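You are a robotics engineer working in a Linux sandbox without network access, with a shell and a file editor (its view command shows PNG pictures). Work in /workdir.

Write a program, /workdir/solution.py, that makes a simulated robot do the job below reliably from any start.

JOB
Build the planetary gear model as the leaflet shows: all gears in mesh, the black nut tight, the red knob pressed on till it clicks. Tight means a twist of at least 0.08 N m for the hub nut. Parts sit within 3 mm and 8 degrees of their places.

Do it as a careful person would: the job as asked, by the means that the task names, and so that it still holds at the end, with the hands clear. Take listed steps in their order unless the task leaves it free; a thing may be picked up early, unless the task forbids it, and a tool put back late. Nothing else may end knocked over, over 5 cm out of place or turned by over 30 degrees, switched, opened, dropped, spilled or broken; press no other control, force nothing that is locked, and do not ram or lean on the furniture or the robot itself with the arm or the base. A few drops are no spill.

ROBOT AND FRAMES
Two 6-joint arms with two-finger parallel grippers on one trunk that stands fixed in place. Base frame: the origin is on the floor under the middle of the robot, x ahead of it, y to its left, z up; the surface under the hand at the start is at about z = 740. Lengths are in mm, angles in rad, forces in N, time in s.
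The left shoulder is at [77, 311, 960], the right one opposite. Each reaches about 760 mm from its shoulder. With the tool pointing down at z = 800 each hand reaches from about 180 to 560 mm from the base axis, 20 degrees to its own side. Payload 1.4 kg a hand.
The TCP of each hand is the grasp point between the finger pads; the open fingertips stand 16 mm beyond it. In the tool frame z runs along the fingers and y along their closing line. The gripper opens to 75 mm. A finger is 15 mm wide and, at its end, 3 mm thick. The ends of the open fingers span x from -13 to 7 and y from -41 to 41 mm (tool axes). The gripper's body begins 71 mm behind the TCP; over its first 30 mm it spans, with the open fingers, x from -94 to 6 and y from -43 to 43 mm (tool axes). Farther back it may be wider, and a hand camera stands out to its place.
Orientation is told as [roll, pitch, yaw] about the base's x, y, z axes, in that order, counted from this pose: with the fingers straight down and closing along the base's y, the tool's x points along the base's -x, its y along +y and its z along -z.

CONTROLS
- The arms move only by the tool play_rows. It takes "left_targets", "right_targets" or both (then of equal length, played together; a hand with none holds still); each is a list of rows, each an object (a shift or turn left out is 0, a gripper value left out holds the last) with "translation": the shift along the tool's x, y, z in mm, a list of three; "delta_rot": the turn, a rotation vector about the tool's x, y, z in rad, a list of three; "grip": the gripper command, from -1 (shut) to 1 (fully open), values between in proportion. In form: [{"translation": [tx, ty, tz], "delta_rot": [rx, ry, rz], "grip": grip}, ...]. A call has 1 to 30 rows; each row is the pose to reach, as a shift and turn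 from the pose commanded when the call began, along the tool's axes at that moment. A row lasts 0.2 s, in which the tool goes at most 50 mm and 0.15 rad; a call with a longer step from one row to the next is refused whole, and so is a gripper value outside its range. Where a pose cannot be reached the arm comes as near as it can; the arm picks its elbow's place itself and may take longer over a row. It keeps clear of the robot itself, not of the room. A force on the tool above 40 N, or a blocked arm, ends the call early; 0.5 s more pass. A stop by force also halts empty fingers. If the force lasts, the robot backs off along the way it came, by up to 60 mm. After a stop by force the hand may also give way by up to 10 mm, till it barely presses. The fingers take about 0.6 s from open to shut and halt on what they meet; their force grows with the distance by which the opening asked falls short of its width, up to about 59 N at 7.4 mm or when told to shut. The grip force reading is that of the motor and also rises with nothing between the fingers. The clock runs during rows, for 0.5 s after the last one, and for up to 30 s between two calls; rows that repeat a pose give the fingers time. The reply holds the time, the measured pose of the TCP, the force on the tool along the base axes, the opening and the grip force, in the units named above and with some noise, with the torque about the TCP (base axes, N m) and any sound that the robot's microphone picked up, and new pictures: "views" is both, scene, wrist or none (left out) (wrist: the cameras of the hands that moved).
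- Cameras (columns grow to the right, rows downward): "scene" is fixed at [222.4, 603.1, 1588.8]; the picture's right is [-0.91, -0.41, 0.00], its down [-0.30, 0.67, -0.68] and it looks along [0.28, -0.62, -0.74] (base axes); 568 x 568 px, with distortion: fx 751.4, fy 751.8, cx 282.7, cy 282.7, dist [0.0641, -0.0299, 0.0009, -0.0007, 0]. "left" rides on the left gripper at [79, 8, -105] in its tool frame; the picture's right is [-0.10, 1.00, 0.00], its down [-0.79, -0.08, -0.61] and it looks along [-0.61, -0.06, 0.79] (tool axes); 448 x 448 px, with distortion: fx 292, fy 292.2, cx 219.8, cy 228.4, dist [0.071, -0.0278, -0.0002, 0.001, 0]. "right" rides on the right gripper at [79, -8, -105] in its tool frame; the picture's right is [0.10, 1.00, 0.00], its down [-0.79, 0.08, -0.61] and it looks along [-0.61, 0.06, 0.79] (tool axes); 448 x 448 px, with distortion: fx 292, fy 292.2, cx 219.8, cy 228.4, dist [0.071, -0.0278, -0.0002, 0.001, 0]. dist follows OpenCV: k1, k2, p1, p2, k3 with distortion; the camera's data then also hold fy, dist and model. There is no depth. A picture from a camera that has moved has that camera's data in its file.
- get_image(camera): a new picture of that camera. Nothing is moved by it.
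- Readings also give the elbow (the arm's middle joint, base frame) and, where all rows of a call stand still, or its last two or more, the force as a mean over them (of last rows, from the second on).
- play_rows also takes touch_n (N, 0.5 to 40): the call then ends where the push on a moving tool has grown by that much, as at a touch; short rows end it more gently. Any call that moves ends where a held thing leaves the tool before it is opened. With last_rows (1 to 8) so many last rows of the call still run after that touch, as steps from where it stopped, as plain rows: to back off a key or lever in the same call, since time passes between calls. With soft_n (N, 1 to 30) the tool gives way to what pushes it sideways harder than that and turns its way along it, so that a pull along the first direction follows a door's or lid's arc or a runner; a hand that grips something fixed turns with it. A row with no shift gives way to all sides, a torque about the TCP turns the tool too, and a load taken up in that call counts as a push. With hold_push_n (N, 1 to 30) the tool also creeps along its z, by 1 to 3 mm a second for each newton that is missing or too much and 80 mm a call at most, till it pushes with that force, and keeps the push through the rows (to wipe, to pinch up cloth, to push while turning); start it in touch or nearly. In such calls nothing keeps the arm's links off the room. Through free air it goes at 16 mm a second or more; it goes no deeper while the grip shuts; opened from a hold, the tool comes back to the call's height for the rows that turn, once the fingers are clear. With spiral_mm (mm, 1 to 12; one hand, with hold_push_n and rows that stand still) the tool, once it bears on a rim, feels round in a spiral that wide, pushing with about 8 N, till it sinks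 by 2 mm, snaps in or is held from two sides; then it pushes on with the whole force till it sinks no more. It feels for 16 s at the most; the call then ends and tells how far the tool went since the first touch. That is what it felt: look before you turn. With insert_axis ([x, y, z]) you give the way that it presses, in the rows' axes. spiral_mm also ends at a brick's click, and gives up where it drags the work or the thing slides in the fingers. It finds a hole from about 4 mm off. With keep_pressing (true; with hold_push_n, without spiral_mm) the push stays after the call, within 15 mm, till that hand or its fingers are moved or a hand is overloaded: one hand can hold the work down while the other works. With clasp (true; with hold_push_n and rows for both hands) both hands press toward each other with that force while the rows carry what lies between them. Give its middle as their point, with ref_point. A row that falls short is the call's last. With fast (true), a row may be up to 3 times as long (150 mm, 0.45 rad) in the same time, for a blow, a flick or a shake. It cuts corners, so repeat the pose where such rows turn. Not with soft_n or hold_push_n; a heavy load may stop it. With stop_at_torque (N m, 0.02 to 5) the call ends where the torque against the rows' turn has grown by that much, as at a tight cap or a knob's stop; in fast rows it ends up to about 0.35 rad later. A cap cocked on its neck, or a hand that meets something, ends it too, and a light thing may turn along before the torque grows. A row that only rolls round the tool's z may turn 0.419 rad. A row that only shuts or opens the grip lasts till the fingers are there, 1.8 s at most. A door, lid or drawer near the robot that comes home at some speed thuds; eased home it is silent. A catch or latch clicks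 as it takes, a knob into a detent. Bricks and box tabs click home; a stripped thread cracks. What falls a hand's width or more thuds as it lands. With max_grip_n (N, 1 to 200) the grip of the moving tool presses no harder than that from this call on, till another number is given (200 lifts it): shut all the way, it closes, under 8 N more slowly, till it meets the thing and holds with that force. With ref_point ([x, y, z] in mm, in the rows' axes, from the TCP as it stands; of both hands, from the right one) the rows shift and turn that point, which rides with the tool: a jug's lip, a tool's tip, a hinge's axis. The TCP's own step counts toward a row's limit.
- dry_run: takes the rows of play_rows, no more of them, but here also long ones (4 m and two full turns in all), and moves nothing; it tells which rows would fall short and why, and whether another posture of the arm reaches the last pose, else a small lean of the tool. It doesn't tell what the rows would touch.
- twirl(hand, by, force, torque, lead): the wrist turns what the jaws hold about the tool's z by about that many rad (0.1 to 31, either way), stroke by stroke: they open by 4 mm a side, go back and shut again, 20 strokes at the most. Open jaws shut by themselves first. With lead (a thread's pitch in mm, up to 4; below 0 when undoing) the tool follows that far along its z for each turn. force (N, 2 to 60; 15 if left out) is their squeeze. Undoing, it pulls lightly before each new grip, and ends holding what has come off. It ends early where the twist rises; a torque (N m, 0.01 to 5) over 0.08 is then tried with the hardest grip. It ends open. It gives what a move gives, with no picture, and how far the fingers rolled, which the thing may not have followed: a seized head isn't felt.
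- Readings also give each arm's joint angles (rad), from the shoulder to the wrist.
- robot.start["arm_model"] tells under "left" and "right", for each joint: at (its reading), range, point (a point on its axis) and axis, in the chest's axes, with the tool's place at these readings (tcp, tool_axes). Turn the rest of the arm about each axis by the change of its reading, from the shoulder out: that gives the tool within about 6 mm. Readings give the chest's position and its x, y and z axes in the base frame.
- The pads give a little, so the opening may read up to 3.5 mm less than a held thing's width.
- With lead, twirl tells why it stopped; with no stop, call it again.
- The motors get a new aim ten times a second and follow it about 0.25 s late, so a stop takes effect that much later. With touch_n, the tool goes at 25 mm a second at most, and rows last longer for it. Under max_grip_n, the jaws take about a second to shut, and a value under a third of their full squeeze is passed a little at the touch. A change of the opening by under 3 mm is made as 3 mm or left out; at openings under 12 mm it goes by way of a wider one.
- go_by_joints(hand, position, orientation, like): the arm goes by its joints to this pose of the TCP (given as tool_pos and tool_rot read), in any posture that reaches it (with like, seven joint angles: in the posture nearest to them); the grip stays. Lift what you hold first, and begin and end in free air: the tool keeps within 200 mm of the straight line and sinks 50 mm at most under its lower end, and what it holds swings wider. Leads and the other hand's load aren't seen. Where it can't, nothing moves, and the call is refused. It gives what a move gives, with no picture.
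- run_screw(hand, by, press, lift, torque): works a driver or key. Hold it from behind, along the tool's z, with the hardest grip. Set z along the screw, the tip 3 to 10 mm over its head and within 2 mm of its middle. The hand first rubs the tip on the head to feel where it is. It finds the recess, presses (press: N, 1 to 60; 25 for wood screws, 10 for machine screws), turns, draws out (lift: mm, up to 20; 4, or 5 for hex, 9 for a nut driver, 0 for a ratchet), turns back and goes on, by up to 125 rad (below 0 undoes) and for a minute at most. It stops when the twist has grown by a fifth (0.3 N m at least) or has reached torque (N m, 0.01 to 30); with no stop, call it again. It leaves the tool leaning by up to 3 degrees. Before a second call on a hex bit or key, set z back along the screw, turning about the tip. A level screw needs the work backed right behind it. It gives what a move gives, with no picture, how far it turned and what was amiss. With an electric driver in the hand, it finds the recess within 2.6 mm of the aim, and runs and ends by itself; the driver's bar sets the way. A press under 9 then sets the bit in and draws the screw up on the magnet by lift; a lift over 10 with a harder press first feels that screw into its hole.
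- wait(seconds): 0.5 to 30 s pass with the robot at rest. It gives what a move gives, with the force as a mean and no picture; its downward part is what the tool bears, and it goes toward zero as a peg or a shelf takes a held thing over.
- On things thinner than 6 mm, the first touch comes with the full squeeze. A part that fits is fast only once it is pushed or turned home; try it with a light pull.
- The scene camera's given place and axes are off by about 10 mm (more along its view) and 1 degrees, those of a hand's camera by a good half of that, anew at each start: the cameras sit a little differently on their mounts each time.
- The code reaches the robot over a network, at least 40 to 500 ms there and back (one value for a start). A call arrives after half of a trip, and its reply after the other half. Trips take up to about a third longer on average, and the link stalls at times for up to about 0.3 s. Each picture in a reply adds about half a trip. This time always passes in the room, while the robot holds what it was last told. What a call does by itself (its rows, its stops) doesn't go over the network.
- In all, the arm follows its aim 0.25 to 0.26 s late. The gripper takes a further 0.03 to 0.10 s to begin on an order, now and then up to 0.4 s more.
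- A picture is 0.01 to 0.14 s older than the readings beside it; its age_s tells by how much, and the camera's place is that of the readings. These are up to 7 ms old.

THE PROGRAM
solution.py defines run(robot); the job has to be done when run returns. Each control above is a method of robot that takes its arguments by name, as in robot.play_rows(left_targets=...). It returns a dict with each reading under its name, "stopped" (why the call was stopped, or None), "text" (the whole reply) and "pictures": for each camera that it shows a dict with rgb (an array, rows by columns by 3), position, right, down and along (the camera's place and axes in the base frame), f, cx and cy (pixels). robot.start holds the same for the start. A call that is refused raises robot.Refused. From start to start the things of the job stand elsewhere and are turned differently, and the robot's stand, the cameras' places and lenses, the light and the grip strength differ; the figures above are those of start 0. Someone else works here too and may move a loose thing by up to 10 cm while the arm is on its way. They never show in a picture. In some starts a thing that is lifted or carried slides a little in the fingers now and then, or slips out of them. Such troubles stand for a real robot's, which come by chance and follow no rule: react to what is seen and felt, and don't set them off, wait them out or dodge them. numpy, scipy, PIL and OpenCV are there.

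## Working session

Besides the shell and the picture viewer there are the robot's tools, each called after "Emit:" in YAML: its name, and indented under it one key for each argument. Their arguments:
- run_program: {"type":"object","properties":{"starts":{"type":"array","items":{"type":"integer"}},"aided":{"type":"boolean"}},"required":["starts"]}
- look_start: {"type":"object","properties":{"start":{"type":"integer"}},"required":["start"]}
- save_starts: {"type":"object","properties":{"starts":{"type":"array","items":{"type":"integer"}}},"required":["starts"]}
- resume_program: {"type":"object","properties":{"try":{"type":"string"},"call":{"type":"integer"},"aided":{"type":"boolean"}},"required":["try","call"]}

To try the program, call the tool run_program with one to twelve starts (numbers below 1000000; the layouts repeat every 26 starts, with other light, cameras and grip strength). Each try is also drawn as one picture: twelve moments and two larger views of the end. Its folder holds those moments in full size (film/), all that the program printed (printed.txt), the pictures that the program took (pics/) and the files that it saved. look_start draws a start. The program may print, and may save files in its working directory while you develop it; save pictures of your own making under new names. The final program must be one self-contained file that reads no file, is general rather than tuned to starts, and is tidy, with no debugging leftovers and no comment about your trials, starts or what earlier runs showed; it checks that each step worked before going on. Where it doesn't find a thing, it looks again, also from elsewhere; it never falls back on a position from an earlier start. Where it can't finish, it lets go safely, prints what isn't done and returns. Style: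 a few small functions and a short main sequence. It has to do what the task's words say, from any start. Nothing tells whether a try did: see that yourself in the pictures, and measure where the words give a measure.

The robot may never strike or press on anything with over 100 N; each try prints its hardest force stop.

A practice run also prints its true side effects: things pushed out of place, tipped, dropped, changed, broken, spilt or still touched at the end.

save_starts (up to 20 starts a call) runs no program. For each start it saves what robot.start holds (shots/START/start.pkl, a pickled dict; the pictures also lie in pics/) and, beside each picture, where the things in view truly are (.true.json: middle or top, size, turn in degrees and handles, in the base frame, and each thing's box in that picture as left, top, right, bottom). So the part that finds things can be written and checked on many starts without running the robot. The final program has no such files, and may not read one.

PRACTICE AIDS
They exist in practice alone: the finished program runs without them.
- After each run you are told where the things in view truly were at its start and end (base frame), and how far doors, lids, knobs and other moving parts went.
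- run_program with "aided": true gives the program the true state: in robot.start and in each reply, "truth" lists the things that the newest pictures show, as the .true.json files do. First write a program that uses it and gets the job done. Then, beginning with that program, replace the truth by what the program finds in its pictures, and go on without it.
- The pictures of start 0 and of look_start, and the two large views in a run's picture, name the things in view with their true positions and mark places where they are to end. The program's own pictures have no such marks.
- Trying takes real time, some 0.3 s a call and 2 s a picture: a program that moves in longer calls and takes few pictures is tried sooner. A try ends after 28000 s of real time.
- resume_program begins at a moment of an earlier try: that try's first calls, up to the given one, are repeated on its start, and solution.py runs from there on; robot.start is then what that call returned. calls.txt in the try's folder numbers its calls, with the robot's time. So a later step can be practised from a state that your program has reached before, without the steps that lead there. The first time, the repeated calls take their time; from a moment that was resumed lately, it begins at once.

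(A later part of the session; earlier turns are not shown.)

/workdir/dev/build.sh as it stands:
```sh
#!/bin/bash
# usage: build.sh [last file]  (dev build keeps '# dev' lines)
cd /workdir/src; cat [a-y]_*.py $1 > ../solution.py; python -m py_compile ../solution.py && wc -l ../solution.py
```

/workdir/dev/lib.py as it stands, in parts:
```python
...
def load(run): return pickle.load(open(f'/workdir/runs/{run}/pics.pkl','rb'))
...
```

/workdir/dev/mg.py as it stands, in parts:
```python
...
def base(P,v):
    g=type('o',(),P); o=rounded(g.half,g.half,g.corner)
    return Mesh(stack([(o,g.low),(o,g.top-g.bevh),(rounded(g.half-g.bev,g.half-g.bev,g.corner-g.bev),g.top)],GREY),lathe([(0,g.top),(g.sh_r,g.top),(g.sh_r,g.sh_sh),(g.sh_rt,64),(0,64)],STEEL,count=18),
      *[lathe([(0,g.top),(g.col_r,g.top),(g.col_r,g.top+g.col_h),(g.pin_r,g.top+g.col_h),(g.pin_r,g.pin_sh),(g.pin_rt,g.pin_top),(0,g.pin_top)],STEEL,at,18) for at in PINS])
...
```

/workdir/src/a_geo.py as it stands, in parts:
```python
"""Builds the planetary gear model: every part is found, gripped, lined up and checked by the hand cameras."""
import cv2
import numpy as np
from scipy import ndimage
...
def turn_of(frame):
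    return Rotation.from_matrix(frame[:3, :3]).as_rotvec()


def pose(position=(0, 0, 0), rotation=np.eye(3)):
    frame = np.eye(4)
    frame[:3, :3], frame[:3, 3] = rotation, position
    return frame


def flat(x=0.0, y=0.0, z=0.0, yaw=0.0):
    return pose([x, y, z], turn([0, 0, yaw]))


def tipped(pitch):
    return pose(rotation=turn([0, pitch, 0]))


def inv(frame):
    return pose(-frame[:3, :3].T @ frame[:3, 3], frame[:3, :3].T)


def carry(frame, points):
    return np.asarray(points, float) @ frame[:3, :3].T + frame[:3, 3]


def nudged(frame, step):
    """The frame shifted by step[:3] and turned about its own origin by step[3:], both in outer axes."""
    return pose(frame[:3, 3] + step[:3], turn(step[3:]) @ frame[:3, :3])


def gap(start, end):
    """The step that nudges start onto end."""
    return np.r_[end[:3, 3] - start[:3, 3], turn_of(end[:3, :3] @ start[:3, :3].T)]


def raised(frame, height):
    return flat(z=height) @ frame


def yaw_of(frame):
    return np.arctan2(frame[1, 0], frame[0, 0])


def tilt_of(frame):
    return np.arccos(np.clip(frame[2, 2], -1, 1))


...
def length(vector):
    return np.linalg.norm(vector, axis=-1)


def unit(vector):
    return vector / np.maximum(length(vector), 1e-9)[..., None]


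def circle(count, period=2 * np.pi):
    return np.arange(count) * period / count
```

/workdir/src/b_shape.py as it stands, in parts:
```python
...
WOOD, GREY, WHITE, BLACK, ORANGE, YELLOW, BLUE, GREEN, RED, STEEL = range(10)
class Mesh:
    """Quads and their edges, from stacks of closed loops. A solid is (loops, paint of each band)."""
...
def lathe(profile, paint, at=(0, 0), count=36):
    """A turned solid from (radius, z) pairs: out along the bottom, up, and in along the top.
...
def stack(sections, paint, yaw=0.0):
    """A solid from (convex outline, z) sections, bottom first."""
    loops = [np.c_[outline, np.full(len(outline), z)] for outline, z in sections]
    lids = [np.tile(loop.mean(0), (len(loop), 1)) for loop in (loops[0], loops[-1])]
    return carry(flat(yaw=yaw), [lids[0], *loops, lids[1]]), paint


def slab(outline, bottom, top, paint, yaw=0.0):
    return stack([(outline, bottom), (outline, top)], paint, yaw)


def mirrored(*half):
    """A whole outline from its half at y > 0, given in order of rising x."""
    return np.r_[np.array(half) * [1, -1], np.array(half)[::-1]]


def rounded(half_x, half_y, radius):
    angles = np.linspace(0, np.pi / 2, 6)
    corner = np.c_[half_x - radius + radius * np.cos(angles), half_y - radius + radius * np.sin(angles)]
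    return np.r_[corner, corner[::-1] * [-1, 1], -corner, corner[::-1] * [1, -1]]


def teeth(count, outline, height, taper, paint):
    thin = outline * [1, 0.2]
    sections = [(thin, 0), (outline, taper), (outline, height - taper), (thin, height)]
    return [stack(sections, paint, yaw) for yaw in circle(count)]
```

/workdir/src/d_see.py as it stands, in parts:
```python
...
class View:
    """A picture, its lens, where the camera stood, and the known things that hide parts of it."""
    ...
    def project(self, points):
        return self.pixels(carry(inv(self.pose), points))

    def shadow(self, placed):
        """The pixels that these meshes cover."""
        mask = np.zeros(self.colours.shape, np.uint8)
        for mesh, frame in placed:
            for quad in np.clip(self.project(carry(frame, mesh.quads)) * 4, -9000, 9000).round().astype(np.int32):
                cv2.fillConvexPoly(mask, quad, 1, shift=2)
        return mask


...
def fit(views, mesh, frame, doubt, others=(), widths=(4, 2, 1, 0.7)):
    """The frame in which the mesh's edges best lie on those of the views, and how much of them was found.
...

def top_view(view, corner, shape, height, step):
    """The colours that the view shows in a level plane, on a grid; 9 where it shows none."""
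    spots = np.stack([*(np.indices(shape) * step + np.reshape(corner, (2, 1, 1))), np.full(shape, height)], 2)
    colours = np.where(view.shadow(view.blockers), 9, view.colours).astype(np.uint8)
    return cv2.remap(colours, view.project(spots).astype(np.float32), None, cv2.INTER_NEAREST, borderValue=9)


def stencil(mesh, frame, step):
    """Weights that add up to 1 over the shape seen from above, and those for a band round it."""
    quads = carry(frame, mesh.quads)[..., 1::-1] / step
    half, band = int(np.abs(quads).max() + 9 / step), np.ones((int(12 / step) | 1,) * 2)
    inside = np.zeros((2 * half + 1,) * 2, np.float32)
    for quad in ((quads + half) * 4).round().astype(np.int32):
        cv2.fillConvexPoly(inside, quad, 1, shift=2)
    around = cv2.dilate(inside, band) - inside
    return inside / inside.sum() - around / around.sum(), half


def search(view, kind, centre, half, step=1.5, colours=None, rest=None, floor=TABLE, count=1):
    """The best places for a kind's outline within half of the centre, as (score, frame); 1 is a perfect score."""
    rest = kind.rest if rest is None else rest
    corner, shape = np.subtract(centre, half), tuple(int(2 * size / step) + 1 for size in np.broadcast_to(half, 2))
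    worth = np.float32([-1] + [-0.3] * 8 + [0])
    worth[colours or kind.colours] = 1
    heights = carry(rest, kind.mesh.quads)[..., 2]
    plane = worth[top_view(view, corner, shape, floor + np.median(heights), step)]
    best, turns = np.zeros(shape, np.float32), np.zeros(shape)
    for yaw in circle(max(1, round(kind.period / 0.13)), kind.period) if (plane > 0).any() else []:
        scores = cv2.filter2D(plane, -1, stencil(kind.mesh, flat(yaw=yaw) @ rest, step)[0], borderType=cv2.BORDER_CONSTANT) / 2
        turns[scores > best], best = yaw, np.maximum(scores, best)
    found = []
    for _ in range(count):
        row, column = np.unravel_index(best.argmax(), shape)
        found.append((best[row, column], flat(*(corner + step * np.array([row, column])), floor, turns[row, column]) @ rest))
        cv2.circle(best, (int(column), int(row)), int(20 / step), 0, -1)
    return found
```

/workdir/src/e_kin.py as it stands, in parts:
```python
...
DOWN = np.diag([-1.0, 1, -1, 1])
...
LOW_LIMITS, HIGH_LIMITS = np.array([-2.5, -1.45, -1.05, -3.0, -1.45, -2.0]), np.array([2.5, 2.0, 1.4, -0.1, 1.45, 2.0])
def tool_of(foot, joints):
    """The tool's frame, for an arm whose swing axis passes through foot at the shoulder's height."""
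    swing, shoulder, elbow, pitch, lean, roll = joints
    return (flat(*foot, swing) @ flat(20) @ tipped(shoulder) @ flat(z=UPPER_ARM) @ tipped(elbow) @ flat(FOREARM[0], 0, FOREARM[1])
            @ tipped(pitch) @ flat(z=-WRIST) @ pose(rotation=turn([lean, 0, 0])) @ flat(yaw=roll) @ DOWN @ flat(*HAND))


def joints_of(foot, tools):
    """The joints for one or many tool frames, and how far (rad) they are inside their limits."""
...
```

View /workdir/view/b.png

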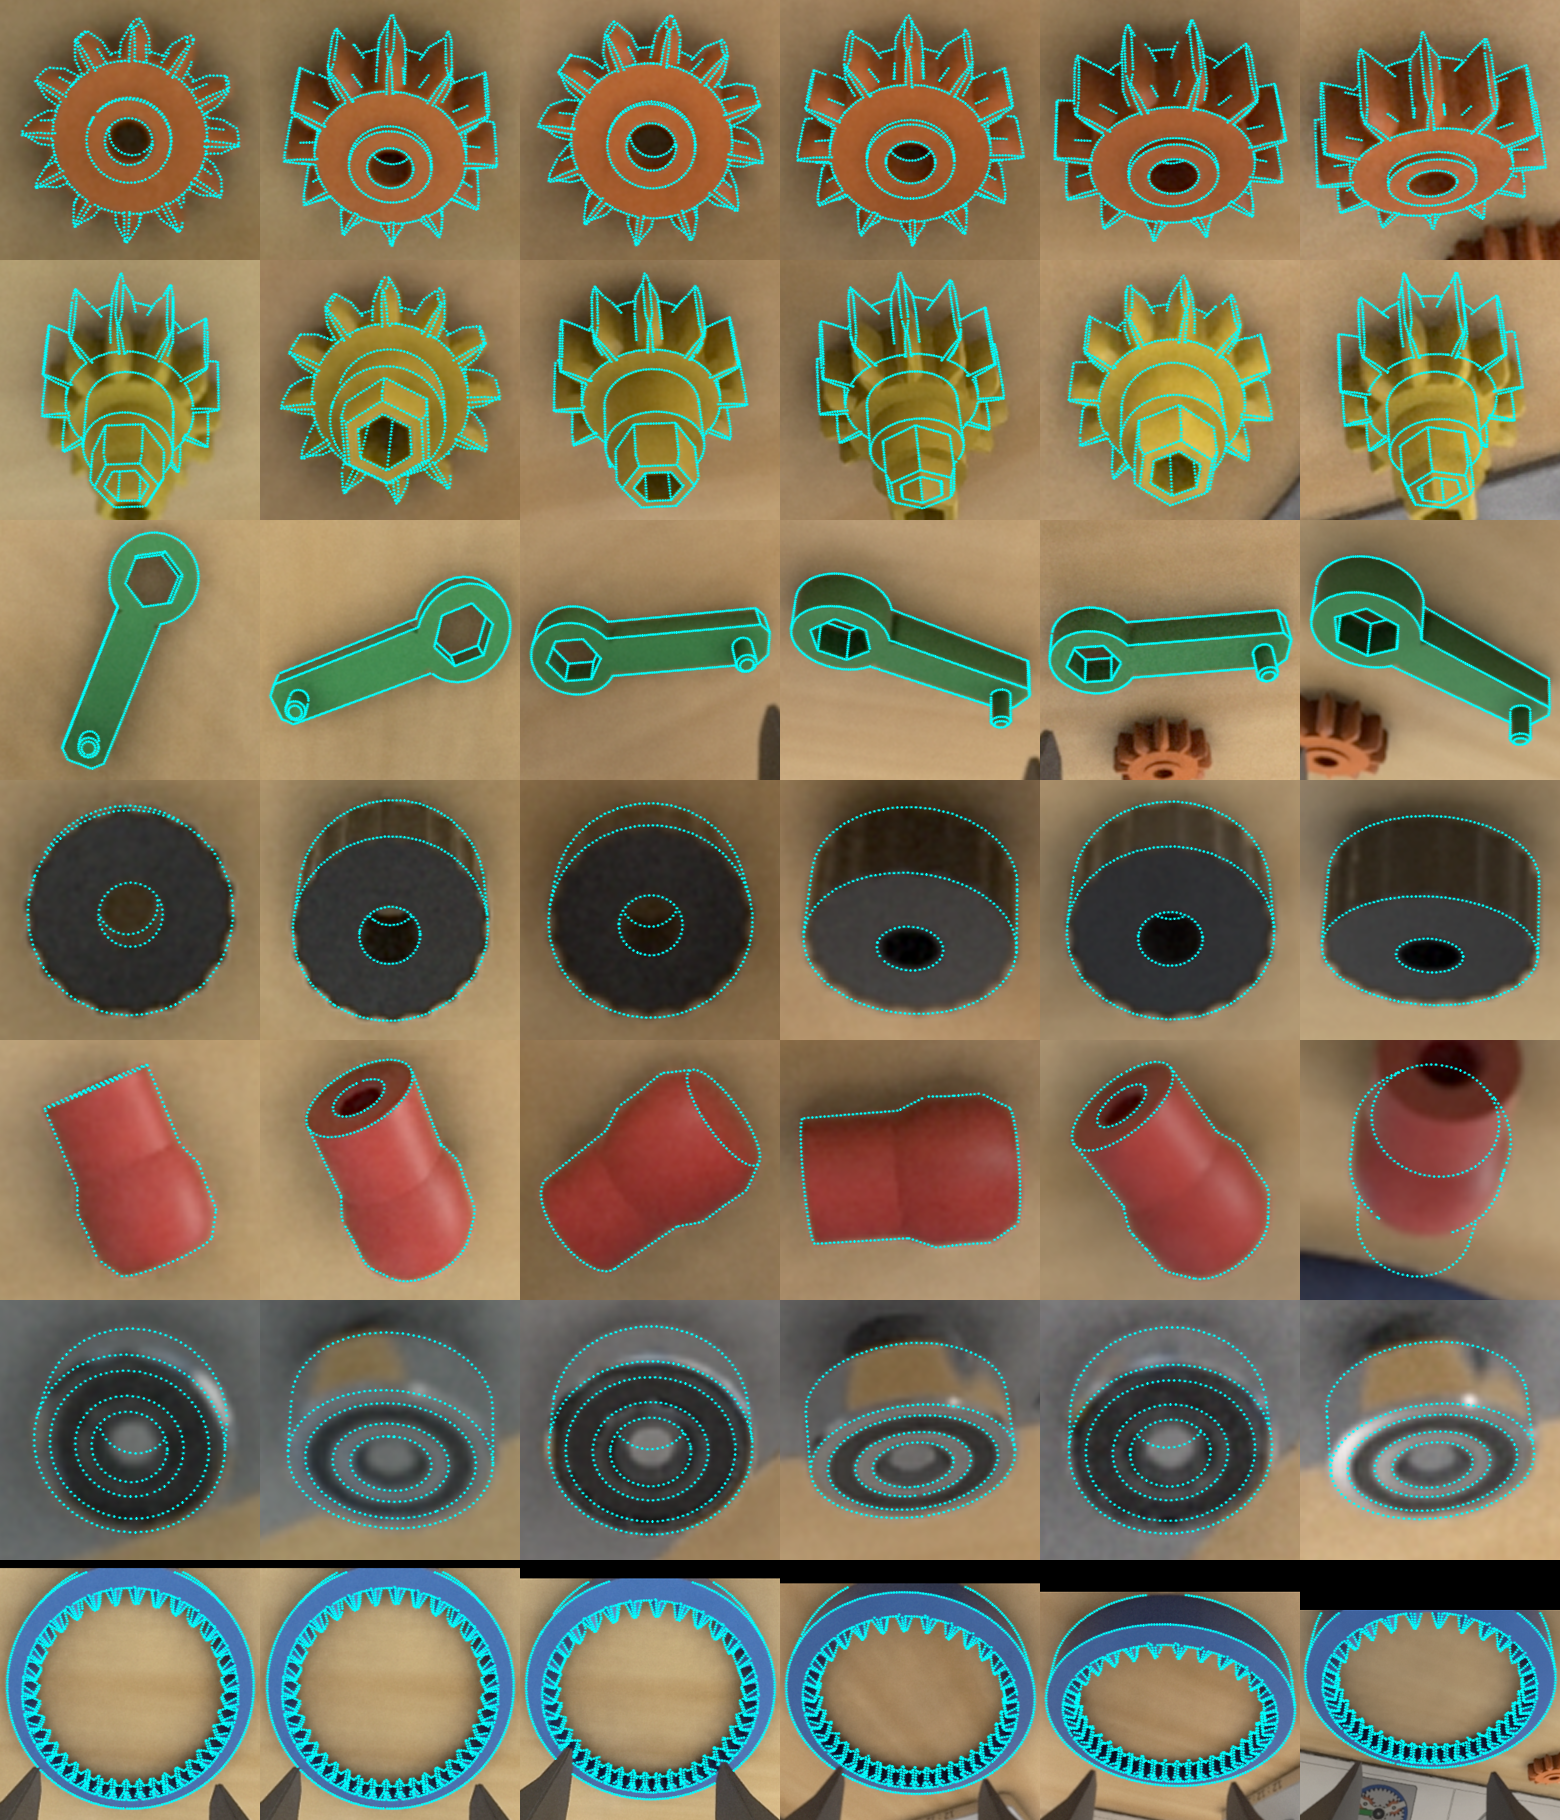

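```bash
cd /workdir/src; cat > c_parts.py <<'E'
# ---------------------------------------------------------------- the hand and the parts

TABLE, PLATE = 740.0, 15.0
PINS = [36 * np.array([np.cos(angle), np.sin(angle)]) for angle in circle(3) + np.pi / 2]
TOOTH = mirrored((14.1, 2.5), (17.5, 2.2), (20.4, 0.6))
# A finger's sections in the tool's frame: z, back, front, and its inner and outer face beyond half the opening.
FINGER = [(-71, -80, 7, 2.6, 30), (-46, -55, 7, 1.8, 21.5), (-28.8, -37.6, 7, 1.25, 13.8), (-12.8, -26.6, 7, 0.75, 7.45),
          (-0.8, -19.5, 6.9, 0.4, 5.4), (7.2, -11.5, 6.9, 0.15, 4), (13.2, -4.9, 6.9, 0, 2.9), (15.7, -2, 3.5, 0, 2.4)]
PAD = np.array([-1.0, 0, 9.5])  # the middle of the round fingertip
BODY = Mesh(slab(mirrored((-94, 80), (9, 80)), -100, -46, BLACK))


def fingers(opening):
    return Mesh(*[stack([(mirrored((back, (outer - inner) / 2), (front, (outer - inner) / 2))
                          + [0, side * (opening + inner + outer) / 2], z) for z, back, front, inner, outer in FINGER], BLACK)
                  for side in (-1, 1)])


def hand_points(opening):
    """Points on the fingers, the gripper's body and the camera, in the tool's frame."""
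    points = [(x, y, -71) for x in np.linspace(-94, 6, 11) for y in np.linspace(-45, 45, 10)]
    points += [(x, y, z) for x, z in ((65, -92), (80, -96), (96, -108)) for y in (-22, 0, 22)]
    for z in *range(-68, 0, 6), *range(0, 17, 2):
        back, front, inner, outer = [np.interp(z, *np.array(FINGER).T[[0, column]]) for column in range(1, 5)]
        points += [(x, side * (opening / 2 + y), z) for x in np.linspace(back, front, 7)
                   for y in (inner, (inner + outer) / 2, outer) for side in (-1, 1)]
    return np.array(points)


class Kind:
    """A sort of part: its mesh and colours, the turn after which its outline repeats (0 if round), the turns
    that only its edges tell apart, and how it lies at the start."""

    def __init__(self, name, solids, colours, period, twins=(0,), rest=np.eye(4)):
        self.name, self.mesh, self.colours = name, Mesh(*solids), colours
        self.period, self.twins, self.rest = np.radians(period), np.radians(twins), rest
        self.points = np.unique(self.mesh.quads.reshape(-1, 3).round(), axis=0)
        self.middle = (self.points.min(0) + self.points.max(0)) / 2 * [period == 360, 0, 1]


BASE = Kind("base", [slab(rounded(74.2, 74.2, 7.5), 1.5, PLATE, GREY),
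                     lathe([(0, PLATE), (3.8, PLATE), (3.8, 62.8), (2.9, 64), (0, 64)], STEEL, count=18),
                     *[lathe([(0, PLATE), (6, PLATE), (6, 15.4), (3.8, 15.4), (3.8, 39.8), (2.2, 41.5), (0, 41.5)], STEEL, at, 18)
                       for at in PINS]], [GREY, WHITE, BLACK], 90, (0, 90, 180, 270))
RACK = Kind("rack", [slab(rounded(75, 18, 4), 0, 4, GREY)], [GREY, WHITE, BLACK], 180)
BEARING = Kind("bearing", [lathe([(4.15, 0), (10.5, 0), (10.5, 7), (8.8, 7), (6, 7), (4.15, 7), (4.15, 0)],
                                 [STEEL, STEEL, STEEL, BLACK, STEEL, STEEL])], [GREY, BLACK], 0)
PLANET = Kind("planet", [lathe([(10.8, 0), (14.6, 0), (14.6, 14), (8, 14), (8, 15.5), (4.4, 15.5), (4.4, 8), (10.8, 8), (10.8, 0)], ORANGE),
                         *teeth(12, TOOTH, 14, 2.6, ORANGE)], [ORANGE], 0, (0, 10, 20))
SUN = Kind("sun", [lathe([(4.2, 0), (14.6, 0), (14.6, 15), (10, 15), (10, 27), (-7, 27), (-7, 35), (-6.1, 37), (-4.2, 37), (4.2, 0)], YELLOW),
                   *teeth(12, TOOTH, 15.2, 2.9, YELLOW)], [YELLOW], 0, (0, 10, 20, 30, 40, 50))
RING = Kind("ring", [lathe([(56.9, 0), (64.5, 0), (64.5, 15), (56.9, 15), (56.9, 0)], BLUE, count=72),
                     *teeth(36, mirrored((51.3, 1), (57.2, 3.7)), 15, 2, BLUE)], [BLUE], 0, (0, 3.3, 6.7))
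KEEPER = Kind("keeper", [lathe([(10.55, 0), (17, 0), (17, 9), (10.55, 9), (10.55, 0)], WHITE),
                         *[lathe([(4.15, 0), (9.5, 0), (9.5, 9), (4.15, 9), (4.15, 0)], WHITE, at, 24) for at in PINS],
                         *[slab(mirrored((near, 6.5), (far, 6.5)), 0, 9, WHITE, yaw)
                           for yaw in circle(3) + np.pi / 2 for near, far in ((12, 31), (41, 63))]], [WHITE], 120)
CRANK = Kind("crank", [lathe([(-7.3, 0), (13, 0), (13, 10), (-7.3, 10), (-7.3, 0)], GREEN),
                       slab(mirrored((9, 6.8), (57.2, 6.8), (60, 3.9)), 0, 10, GREEN),
                       lathe([(0, 10), (3, 10), (3, 19), (2, 20), (0, 20)], GREEN, (52, 0), 18)], [GREEN], 360)
NUT = Kind("nut", [lathe([(4.25, 0), (8, 0), (8, 3.6), (13.7, 3.6), (13.7, 14.6), (4.25, 14.6), (4.25, 0)], BLACK)], [BLACK], 0)
KNOB = Kind("knob", [lathe([(0, 11), (3.8, 11), (3.8, 0), (7.9, 0), (8, 12), (9.4, 15.5), (9.4, 22.5), (7.5, 26), (0, 26)], RED)],
            [RED], 180, (0, 180), flat(-13, 0, 9) @ tipped(np.pi / 2))


class Part:
    def __init__(self, kind, frame):
        self.kind, self.frame = kind, frame

    @property
    def centre(self):
        return carry(self.frame, self.kind.middle)

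    @property
    def placed(self):
        return self.kind.mesh, self.frame


def spun(kind, frame, yaw):
    """The frame of a part turned about the vertical through its middle."""
    middle = pose(carry(frame, kind.middle))
    return middle @ flat(yaw=yaw) @ inv(middle) @ frame


class Relief:
    """The height of the parts over the table on a grid of 1 mm, widened by a margin."""

    CORNER, SHAPE = np.array([50, -700]), (900, 1400)

    def __init__(self, parts, margin):
        quads = np.concatenate([np.zeros((0, 4, 3))] + [carry(part.frame, part.kind.mesh.quads[part.kind.mesh.normals @ part.frame[2, :3] > 0.05])
                                                        for part in parts])
        heights = np.full(self.SHAPE, TABLE, np.float32)
        for quad in quads[quads[:, :, 2].max(1).argsort()]:
            cv2.fillConvexPoly(heights, (quad[:, :2] - self.CORNER)[:, ::-1].round().astype(np.int32), quad[:, 2].max())
        self.heights = cv2.dilate(heights, cv2.getStructuringElement(cv2.MORPH_ELLIPSE, (2 * margin + 1,) * 2))

    def headroom(self, points):
        cells = np.clip((points[:, :2] - self.CORNER).round().astype(int), 0, np.subtract(self.SHAPE, 1))
        return (points[:, 2] - self.heights[tuple(cells.T)]).min()


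E
python - <<'E'
s=open('d_see.py').read()
i=s.index('def top_view')
s=s[:i]+'''def top_view(view, corner, shape, height, step):
    """The colours that the view shows in a level plane, on a grid; 9 where it shows none."""
    spots = np.stack([*(np.indices(shape) * step + np.reshape(corner, (2, 1, 1))), np.full(shape, height)], 2)
    return cv2.remap(view.open_colours, view.project(spots).astype(np.float32), None, cv2.INTER_NEAREST, borderValue=9)


def stencil(quads, step):
    """Weights that add up to 1 over a flat shape, and to -1 over a band round it."""
    half, band = int((np.abs(quads).max() + 9) / step), np.ones((int(12 / step) | 1,) * 2)
    inside = np.zeros((2 * half + 1,) * 2, np.float32)
    for quad in ((quads[..., ::-1] / step + half) * 4).round().astype(np.int32):
        cv2.fillConvexPoly(inside, quad, 1, shift=2)
    around = cv2.dilate(inside, band) - inside
    return inside / inside.sum() - around / around.sum()


def search(view, kind, rest, centre, half, step, colours=None, count=1):
    """The best places for a part that lies like rest, within half of the centre, as (score up to 1, frame)."""
    corner, shape = np.subtract(centre[:2], half), tuple(int(2 * size / step) + 1 for size in np.broadcast_to(half, 2))
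    worth = np.float32([-1] + [-0.3] * 8 + [0])
    worth[colours or kind.colours] = 1
    middle = carry(rest, kind.middle)
    level = np.median(carry(rest, kind.points)[:, 2]) if kind is not BASE else PLATE + TABLE
    plane = worth[top_view(view, corner, shape, level, step)]
    slant = np.clip((centre[:2] - view.pose[:2, 3]) / (view.pose[2, 3] - level), -2, 2)
    period = kind.period if kind is KNOB or tilt_of(rest) < 0.3 else 2 * np.pi
    best, turns = np.zeros(shape, np.float32), np.zeros(shape)
    for yaw in circle(max(1, round(period / 0.13)), period) if (plane > 0).any() else []:
        quads = carry(spun(kind, rest, yaw), kind.mesh.quads) - [*middle[:2], level]
        scores = cv2.filter2D(plane, -1, stencil(quads[..., :2] + quads[..., 2:] * slant, step), borderType=cv2.BORDER_CONSTANT) / 2
        turns[scores > best], best = yaw, np.maximum(scores, best)
    found = []
    for _ in range(count):
        cell = np.unravel_index(best.argmax(), shape)
        found.append((best[cell], flat(*(corner + step * np.array(cell) - middle[:2])) @ spun(kind, rest, turns[cell])))
        cv2.circle(best, (int(cell[1]), int(cell[0])), int(18 / step), 0, -1)
    return found


'''
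s=s.replace('''    def shadow(self, placed):''','''    @cached_property
    def open_colours(self):
        return np.where(self.shadow(self.blockers), 9, self.colours).astype(np.uint8)

    def shadow(self, placed):''')
open('d_see.py','w').write(s)
s=open('a_geo.py').read()
s=s.replace("import cv2\n","from copy import copy\nfrom functools import cached_property\n\nimport cv2\n",1)
open('a_geo.py','w').write(s)
E
cat >> e_kin.py <<'E'
def sag(joints):
    """What the links' own weight adds to the joints' readings."""
    upper, fore, hand = np.cumsum(joints[1:4])
    return np.array([0, 10 * np.sin(upper) - 7 * np.cos(fore), 7 * np.cos(fore), -7 * np.sin(hand), 0, 0]) / 1000


def levers(joints, point=(0, 0, 0)):
    """How fast a point of the tool rises with each joint."""
    heights = [carry(tool_of(np.zeros(3), joints + step), point)[2] for step in np.r_[np.zeros((1, 6)), np.eye(6) / 1000]]
    return (np.array(heights[1:]) - heights[0]) * 1000


E
cat > f_arm.py <<'E'
# ---------------------------------------------------------------- one arm

FRICTION = np.array([8.5, 26, 18, 15, 15, 14]) / 1000  # rad by which a joint trails its command
BACKLASH = np.array([3.1, 1.7, 0.5, 0.4, 1.7, 1.9]) / 1000  # rad by which it trails its own reading
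STIFFNESS = np.array([80, 80, 80, 10, 10, 10]) * 1000.0  # N mm per rad


class Mishap(Exception):
    """A step went wrong in a way that calls for a fresh look."""


class Arm:
    """Moves one hand by its joints, and knows where it truly is from the readings and what its camera taught it."""

    def __init__(self, robot, side):
        self.robot, self.side, self.sign = robot, side, 1 if side == "left" else -1
        self.foot = np.array(robot.start["chest position"]) + [60, 300 * self.sign, 0]
        self.offsets, self.trim = np.zeros(6), np.zeros((2, 6))
        self.grip, self.weight, self.load, self.hold, self.parked = 1.0, 0.0, None, None, False
        self.note(robot.start)
        self.aim, self.unsure = self.read, True
        self.told_mount = self.mount = inv(self.read) @ View(robot.start["pictures"][side]).pose

    def note(self, reply):
        self.reply, self.opening = reply, reply[self.side + "_opening"]
        rotation = Rotation.from_euler("xyz", reply[self.side + "_tool_rot"]).as_matrix()
        self.read = pose(reply[self.side + "_tool_pos"], rotation) @ DOWN

    @property
    def joints(self):
        read, aim = joints_of(self.foot, np.array([self.read, self.aim]))[0]
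        return read + self.offsets + sag(read) + BACKLASH * np.tanh(4 * (read - aim) / FRICTION)

    @property
    def tool(self):
        return tool_of(self.foot, self.joints)

    def solve(self, frame):
        """The joints for a tool frame; beyond the arm's reach, the tool leans outward till it gets there."""
        x, y = unit(frame[:2, 3] - self.foot[:2])
        options = [joints_of(self.foot, nudged(frame, [0, 0, 0, y * lean, -x * lean, 0])) for lean in np.arange(0, 0.8, 0.04)]
        return next((joints for joints, room in options if room > 0), np.clip(options[0][0], LOW_LIMITS, HIGH_LIMITS))

    def look(self):
        view = View(self.robot.get_image(camera=self.side)["pictures"][self.side])
        self.read = view.pose @ inv(self.told_mount)
        view.arm, view.joints, view.opening = self, self.joints - self.offsets, self.opening
        self.place(view)
        keep(view)  # dev
        return view

    def place(self, view):
        view.tool = tool_of(self.foot, view.joints + self.offsets)
        view.pose, view.blockers = view.tool @ self.mount, [(fingers(view.opening), view.tool), (BODY, view.tool)]

    def steps(self, start, end):
        """Tool frames from start to end, both joints, each within a row's limits of the one before."""
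        step = gap(tool_of(self.foot, start), tool_of(self.foot, end))
        if length(step[:3]) < 48 and length(step[3:]) < 0.145:
            return [tool_of(self.foot, end)]
        return self.steps(start, (start + end) / 2) + self.steps((start + end) / 2, end)

    def play(self, rows, **options):
        """Commands these joints, a row each, and raises Mishap if the robot ends the move early."""
        if self.unsure:
            angles = Rotation.from_matrix((self.read @ DOWN)[:3, :3]).as_euler("xyz")
            self.aim, self.unsure = self.read, False
            self.note(self.robot.go_by_joints(hand=self.side, position=list(self.aim[:3, 3]), orientation=list(angles)))
        rows = [row - self.offsets - sag(row) + (self.weight and self.weight * levers(row) / STIFFNESS) for row in rows]
        rows = [joints_of(self.foot, self.aim)[0], *np.clip(rows, LOW_LIMITS - 0.03, HIGH_LIMITS + 0.06)]
        frames, self.parked = [frame for pair in zip(rows, rows[1:]) for frame in self.steps(*pair)], False
        for first in range(0, len(frames), 30):
            steps = [inv(self.aim) @ frame for frame in frames[first:first + 30]]
            targets = [{"translation": list(step[:3, 3]), "delta_rot": list(turn_of(step)), "grip": self.grip} for step in steps]
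            self.note(self.robot.play_rows(**{self.side + "_targets": targets}, **options))
            self.aim = self.aim @ steps[-1]
            remark(self.reply)  # dev
            if self.reply["stopped"] or "out of reach" in self.reply["text"]:
                self.aim, self.unsure = self.read, True
                raise Mishap(self.reply["stopped"] or "out of reach")

    def open(self, opening):
        self.grip = float(np.clip(opening / 37.5 - 1, -1, 1))
        self.note(self.robot.play_rows(**{self.side + "_targets": [{"grip": self.grip}]}))

    def glide(self, goal, pace=12.0):
        """Moves in a straight line, pace mm a row, with each joint's command ahead by its friction."""
        start, last, lead, rows = self.tool, self.joints, np.zeros(6), []
        step = gap(start, goal)
        count = int(max(length(step[:3]) / pace, length(step[3:]) / 0.08)) + 2
        for share in np.arange(1, count + 1) / count:
            joints = self.solve(nudged(start, step * share))
            lead, last = np.clip(lead + 4 * (joints - last), -FRICTION, FRICTION), joints
            rows.append(joints + lead)
        self.play(rows + rows[-1:])

    def stroke(self, goal, rise):
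        """Backs up and comes down on the goal with every joint sliding its own fixed way, so that friction
        repeats itself. Gives the joints wanted, and the trim for that way."""
        wanted, top = self.solve(goal), self.solve(raised(goal, rise))
        way = np.array([1, 1, 1 if wanted[2] > top[2] else -1, -1, -1, 1])
        trim = self.trim[int(way[2] > 0)]
        top = wanted - way * np.maximum(way * (wanted - top), [0.008, 0.02, 0.015, 0.02, 0.014, 0.014])
        shares = np.minimum(np.linspace(0, 1, 9)[:, None] * [1.6, 1, 1, 1, 1.6, 1.6], 1)
        self.play([top - way * FRICTION] * 2 + list(top + (wanted - top) * shares[[*range(9), 8]] + way * FRICTION + trim))
        return wanted, trim

    def land(self, goal, within=1.0, rise=14, tries=4):
        for _ in range(tries):
            wanted, trim = self.stroke(goal, rise)
            trim[:] = np.clip(trim + 0.8 * (wanted - self.joints), -0.03, 0.03)
            miss = gap(self.tool, goal)
            log("   land", miss[:3], np.degrees(miss[3:]), (self.joints - wanted) * 1000, trim * 1000)  # dev
            if length(miss[:3] * [1, 1, 0.7]) < within:
                break

    def points(self):
        """Points of the hand and its load, in the tool's frame."""
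        return np.r_[hand_points(self.opening), carry(self.hold, self.load.kind.points)] if self.load else hand_points(self.opening)

    def travel(self, goal, parts, above=22):
        """Goes to the goal by the joints, as high as the parts on the way require."""
        relief, points = Relief([part for part in parts if part is not self.load], 20), self.points()
        start, end = self.joints, self.solve(goal)
        ends = gap(self.tool, goal)
        count = int(max(length(ends[:3]) / 36, np.abs(end - start).max() / 0.1, length(ends[3:]) / 0.11)) + 3
        frames = [tool_of(self.foot, joints) for joints in np.linspace(start, end, count)]
        needs = np.maximum([above - relief.headroom(carry(frame, points)) for frame in frames], 0)
        needs = ndimage.maximum_filter1d(needs, 3)
        lifts = np.minimum(np.maximum.accumulate(needs), np.maximum.accumulate(needs[::-1])[::-1])
        rows = [self.solve(raised(frame, lift)) for frame, lift in zip(frames, lifts)]
        if lifts[0] > 3:
            self.glide(raised(self.tool, lifts[0]))
        self.play([row + FRICTION * np.sign(end - start) for row in rows[1:]] + rows[-1:])
        if lifts[-1] > 3:
            self.glide(goal)


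E
cat > x_dev.py <<'E'
import pickle, time  # dev
PICS, TRUTH, T0 = [], {}, time.time()  # dev
np.set_printoptions(precision=1, suppress=True, linewidth=220)  # dev
def log(*things): print('%4d %4d' % (TRUTH.get('time', 0), time.time() - T0), *things, flush=True)  # dev
def remark(reply):  # dev
    TRUTH['time'] = reply['time']  # dev
    lines = [l for l in reply['text'].split('\n') if l and not l.startswith(('time', 'left_', 'right_', 'chest', 'left joints', 'right joints'))]  # dev
    if lines: log('   robot:', lines)  # dev
def keep(view):  # dev
    arm = view.arm; n = len(PICS); PICS.append(n)  # dev
    data = {k: getattr(view, k) for k in 'rgb focal centre dist pose tool joints opening'.split()}  # dev
    data.update(side=arm.side, offsets=arm.offsets.copy(), mount=arm.mount, time=TRUTH.get('time'), truth=TRUTH.get('truth'), load=arm.load and (arm.load.kind.name, arm.hold))  # dev
    data['parts'] = [(p.kind.name, p.frame) for p in TRUTH['bench'].parts] if 'bench' in TRUTH else []  # dev
    pickle.dump(data, open('v%03d.pkl' % n, 'wb')); view.number = n  # dev
class Spy:  # dev
    def __init__(self, robot): self.robot = robot; TRUTH['truth'] = robot.start.get('truth')  # dev
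    def __getattr__(self, name):  # dev
        thing = getattr(self.robot, name)  # dev
        if name != 'get_image': return thing  # dev
        def call(**kw):  # dev
            reply = thing(**kw); TRUTH['truth'] = reply.get('truth'); return reply  # dev
        return call  # dev
def truly(part):  # dev
    near = [t for t in TRUTH.get('truth') or [] if part.kind.name in t['name'] and not (part.kind is CRANK and 'knob' in t['name'])]  # dev
    if not near: return ''  # dev
    t = min(near, key=lambda t: length(part.centre - t['centre']))  # dev
    return 'TRUE-me %s foot %s tilt %s yaw %s' % (t['centre'] - part.centre, t['foot_top_z'], t['tilt'], t['yaw'])  # dev
E
cat > g_bench.py <<'E'
# ---------------------------------------------------------------- finding things

LYING = [3, 3, 1.2, 0.008, 0.008, 0.15]  # the doubt about a part that lies on the table
COUNTS = {BASE: 1, RACK: 1, PLANET: 3, SUN: 1, RING: 1, KEEPER: 1, CRANK: 1, NUT: 1, KNOB: 1}
WIDE = (6, 4, 2, 1, 0.7)


def fit_part(views, kind, frame, doubt, others=(), widths=WIDE):
    """Fits a part from the guess and from each of its twins; gives the best frame and support."""
    tries = [fit(views, kind.mesh, spun(kind, frame, yaw), doubt, others, widths[:-1]) for yaw in kind.twins]
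    return fit(views, kind.mesh, max(tries, key=lambda found: found[1])[0], doubt, others, widths[-2:])


def viewpoints(arm, point, distance, parts, yaws=(0, -0.5, 0.5, -1, 1, -1.4, 1.4), pitches=(0, 0.2, 0.4, 0.6, 0.8)):
    """Free tool frames from which the point shows in the middle of the picture's open half, plainest first."""
    heading, frames = np.arctan2(*(point - arm.foot)[1::-1]), []
    relief, points = Relief([part for part in parts if part is not arm.load], 15), arm.points()
    for yaw, pitch in sorted(((yaw, pitch) for yaw in yaws for pitch in pitches), key=lambda pair: abs(pair[0]) + 1.5 * abs(pair[1])):
        frame = pose(point) @ flat(yaw=heading + yaw) @ tipped(-pitch) @ DOWN @ pose(np.array([0.33, 0, -0.94]) * distance - arm.mount[:3, 3])
        if joints_of(arm.foot, frame)[1] > 0.03 and frame[0, 3] > 200 and relief.headroom(carry(frame, points)) > 20:
            frames.append(frame)
    return frames


def calibrate(arms, sightings, base, mount_doubt):
    """Finds the joints' offsets, the cameras' mounts and the base's place under which all sightings of the base agree.
    A sighting is (view, the base's frame in the camera's). Gives the base's frame and the misfit in mm."""
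    def unpack(values):
        mounts = [nudged(arm.mount, part[6:] * mount_doubt) for arm, part in zip(arms, np.split(values[3:], 2))]
        offsets = [part[:6] * [0.015, 0.01, 0.01, 0.03, 0.03, 0.04] for part in np.split(values[3:], 2)]
        return flat(*base[:2, 3] + 30 * values[:2], TABLE, yaw_of(base) + 0.2 * values[2]), offsets, mounts

    def misfit(values):
        frame, offsets, mounts = unpack(values)
        gaps = [gap(frame, tool_of(view.arm.foot, view.joints + offsets[arms.index(view.arm)]) @ mounts[arms.index(view.arm)] @ seen)
                for view, seen in sightings]
        return np.r_[np.ravel(gaps * np.array([1.5, 1.5, 1.5, 300, 300, 300])), values]

    result = least_squares(misfit, np.zeros(27), loss="soft_l1")
    frame, offsets, mounts = unpack(result.x)
    for arm, offset, mount in zip(arms, offsets, mounts):
        arm.offsets, arm.mount = offset, mount
    return frame, np.sqrt(np.mean(result.fun[:-27] ** 2)) / 1.5


def find_fingers(arm, views):
    """Corrects the camera's mount by where the open fingers show in its pictures."""
    views = [copy(view) for view in views]
    for view in views:
        view.pose, view.blockers = arm.mount, [(BODY, flat(z=21))]
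    frame, support = fit(views, fingers(views[0].opening), np.eye(4), [3, 3, 3, 0.002, 0.002, 0.002], widths=WIDE)
    log("fingers", frame[:3, 3], support)  # dev
    if support > 0.3:
        arm.mount = inv(frame) @ arm.mount


class Bench:
    """The two arms and what is known of the things on the table."""

    def __init__(self, robot):
        self.robot, self.arms = robot, [Arm(robot, "right"), Arm(robot, "left")]
        self.parts, self.built, self.base, self.table = [], [], None, None
        TRUTH["bench"] = self  # dev

    def go(self, arm, goal):
        for other in self.arms:
            if other is not arm:
                self.park(other)
        arm.travel(goal, self.parts, 22 if self.parts else 120)

    def park(self, arm):
        if not arm.parked:
            arm.travel(flat(*arm.foot[:2], 0, arm.sign * 0.6) @ flat(270, 0, 940) @ DOWN, self.parts)
            arm.parked = True

    def overview(self):
        views = []
        for arm in self.arms:
            arm.open(75)
            for swing, reach, pitch in [(-0.25, 290, 0), (-0.25, 430, 0.4), (0.25, 430, 0.4), (0.7, 430, 0.4), (0.85, 300, 0), (0.3, 290, 0)]:
                self.go(arm, flat(*arm.foot[:2], 0, -arm.sign * swing) @ flat(reach, 0, 950) @ tipped(-pitch) @ DOWN)
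                views.append(arm.look())
        return views

    def spot(self, views, kind, count=1):
        """The likeliest places of a kind in the views, as (score, frame, view), no two alike."""
        found = []
        for view in views:
            rest, axis = raised(kind.rest, TABLE), view.pose[:3, :3] @ [0, -0.35, 1]
            centre = view.pose[:3, 3] + axis * (TABLE - view.pose[2, 3]) / axis[2]
            for score, frame in search(view, kind, rest, centre, 340, 2.5, count=count + 1):
                middle = carry(frame, kind.middle)
                if score > 0.35 and 220 < middle[0] < 860:
                    found.append((*search(view, kind, rest, middle, 30 + np.abs(kind.points).max(), 1.5)[0], view))
        best = []
        for item in sorted(found, key=lambda item: -item[0]):
            if all(length(item[1][:2, 3] - other[1][:2, 3]) > 35 for other in best):
                best.append(item)
        log("spot", kind.name, [("%.2f" % s, carry(f, kind.middle)[:2].round(), v.number) for s, f, v in best[:count + 2]])  # dev
        return best

    def learn_arms(self, guess):
        """Looks at the base from many postures and calibrates both arms on it."""
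        sightings, self.base = [], Part(BASE, guess)
        self.parts = [self.base]
        for arm in self.arms:
            frames = viewpoints(arm, self.base.centre - [0, 0, 12], 240, self.parts, pitches=(-0.3, 0, 0.25, 0.5, 0.7))
            joints, chosen = joints_of(arm.foot, np.array(frames))[0], [0]
            while len(chosen) < min(7, len(frames)):
                chosen.append(length((joints[:, None] - joints[chosen]) * [1, 1, 1, 1, 1, 0.5]).min(1).argmax())
            for index in sorted(chosen, key=lambda index: joints[index, 5] + joints[index, 4]):
                self.go(arm, frames[index])
                arm.play([arm.solve(frames[index])] * 2)
                view = arm.look()
                frame = search(view, BASE, flat(z=TABLE), self.base.centre, 190, 2)[0][1]
                frame, support = fit_part([view], BASE, frame, [15, 15, 15, 0.08, 0.08, 0.1], widths=(8,) + WIDE)
                log("sight", view.number, frame[:3, 3], np.degrees(turn_of(frame)), "%.2f" % support)  # dev
                if support > 0.4:
                    sightings.append((view, inv(view.pose) @ frame))
                    self.base.frame = flat(*frame[:2, 3], TABLE, yaw_of(frame))
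        calibrate(self.arms, sightings, self.base.frame, [4, 4, 5, 0.01, 0.01, 0.01])
        for arm in self.arms:
            find_fingers(arm, [view for view, _ in sightings if view.arm is arm])
        self.base.frame, misfit = calibrate(self.arms, sightings, self.base.frame, [0.5, 0.5, 0.5, 0.003, 0.003, 0.003])
        log("calibrated %.2f" % misfit, [(a.offsets * 1000, gap(a.told_mount, a.mount) * [1, 1, 1, 1e3, 1e3, 1e3]) for a in self.arms], truly(self.base))  # dev
        return misfit


E
cat > z_probe.py <<'E'
def run(robot):
    b=Bench(Spy(robot))
    views=b.overview()
    b.learn_arms(b.spot(views,BASE)[0][1])
    for v in views:
        v.arm.place(v); v.__dict__.pop('open_colours',None)
    for kind,n in COUNTS.items():
        if kind is not BASE:
            for s,f,v in b.spot(views,kind,n)[:n]:
                p=Part(kind,f); b.parts.append(p)
    pickle.dump([(a.offsets,a.mount) for a in b.arms],open('cal.pkl','wb'))
    rack=[p for p in b.parts if p.kind is RACK][0]; a=b.arms[1]
    for d in(-52,0,52):
        P=carry(rack.frame,[d,0,15])
        for f in viewpoints(a,P,165,b.parts)[:5:4]:
            b.go(a,f); a.look()
    for a in b.arms:
        for r,y,p in ((430,0,0),(350,0.5,0),(470,-.6,0),(620,0,.7)):
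            g=flat(*a.foot[:2],0,-a.sign*.5)@flat(r,0,850,y)@tipped(-p)@DOWN
            b.go(a,raised(g,20)); log('goal',r,y,p,gap(a.tool,raised(g,20))[:3]); a.land(g,0.01,tries=4); a.stroke(raised(g,-6),20); log('  real',gap(a.tool,raised(g,-6))[:3])
            a.glide(raised(g,-26)); log('  down',gap(a.tool,raised(g,-26))[:3]); a.glide(g); log('  up',gap(a.tool,g)[:3])
E
sed -i 's/\[a-y\]_/[a-x]_/' ../dev/build.sh ../dev/lib.py; ../dev/build.sh z_probe.py
```

```text
803 ../solution.py
```

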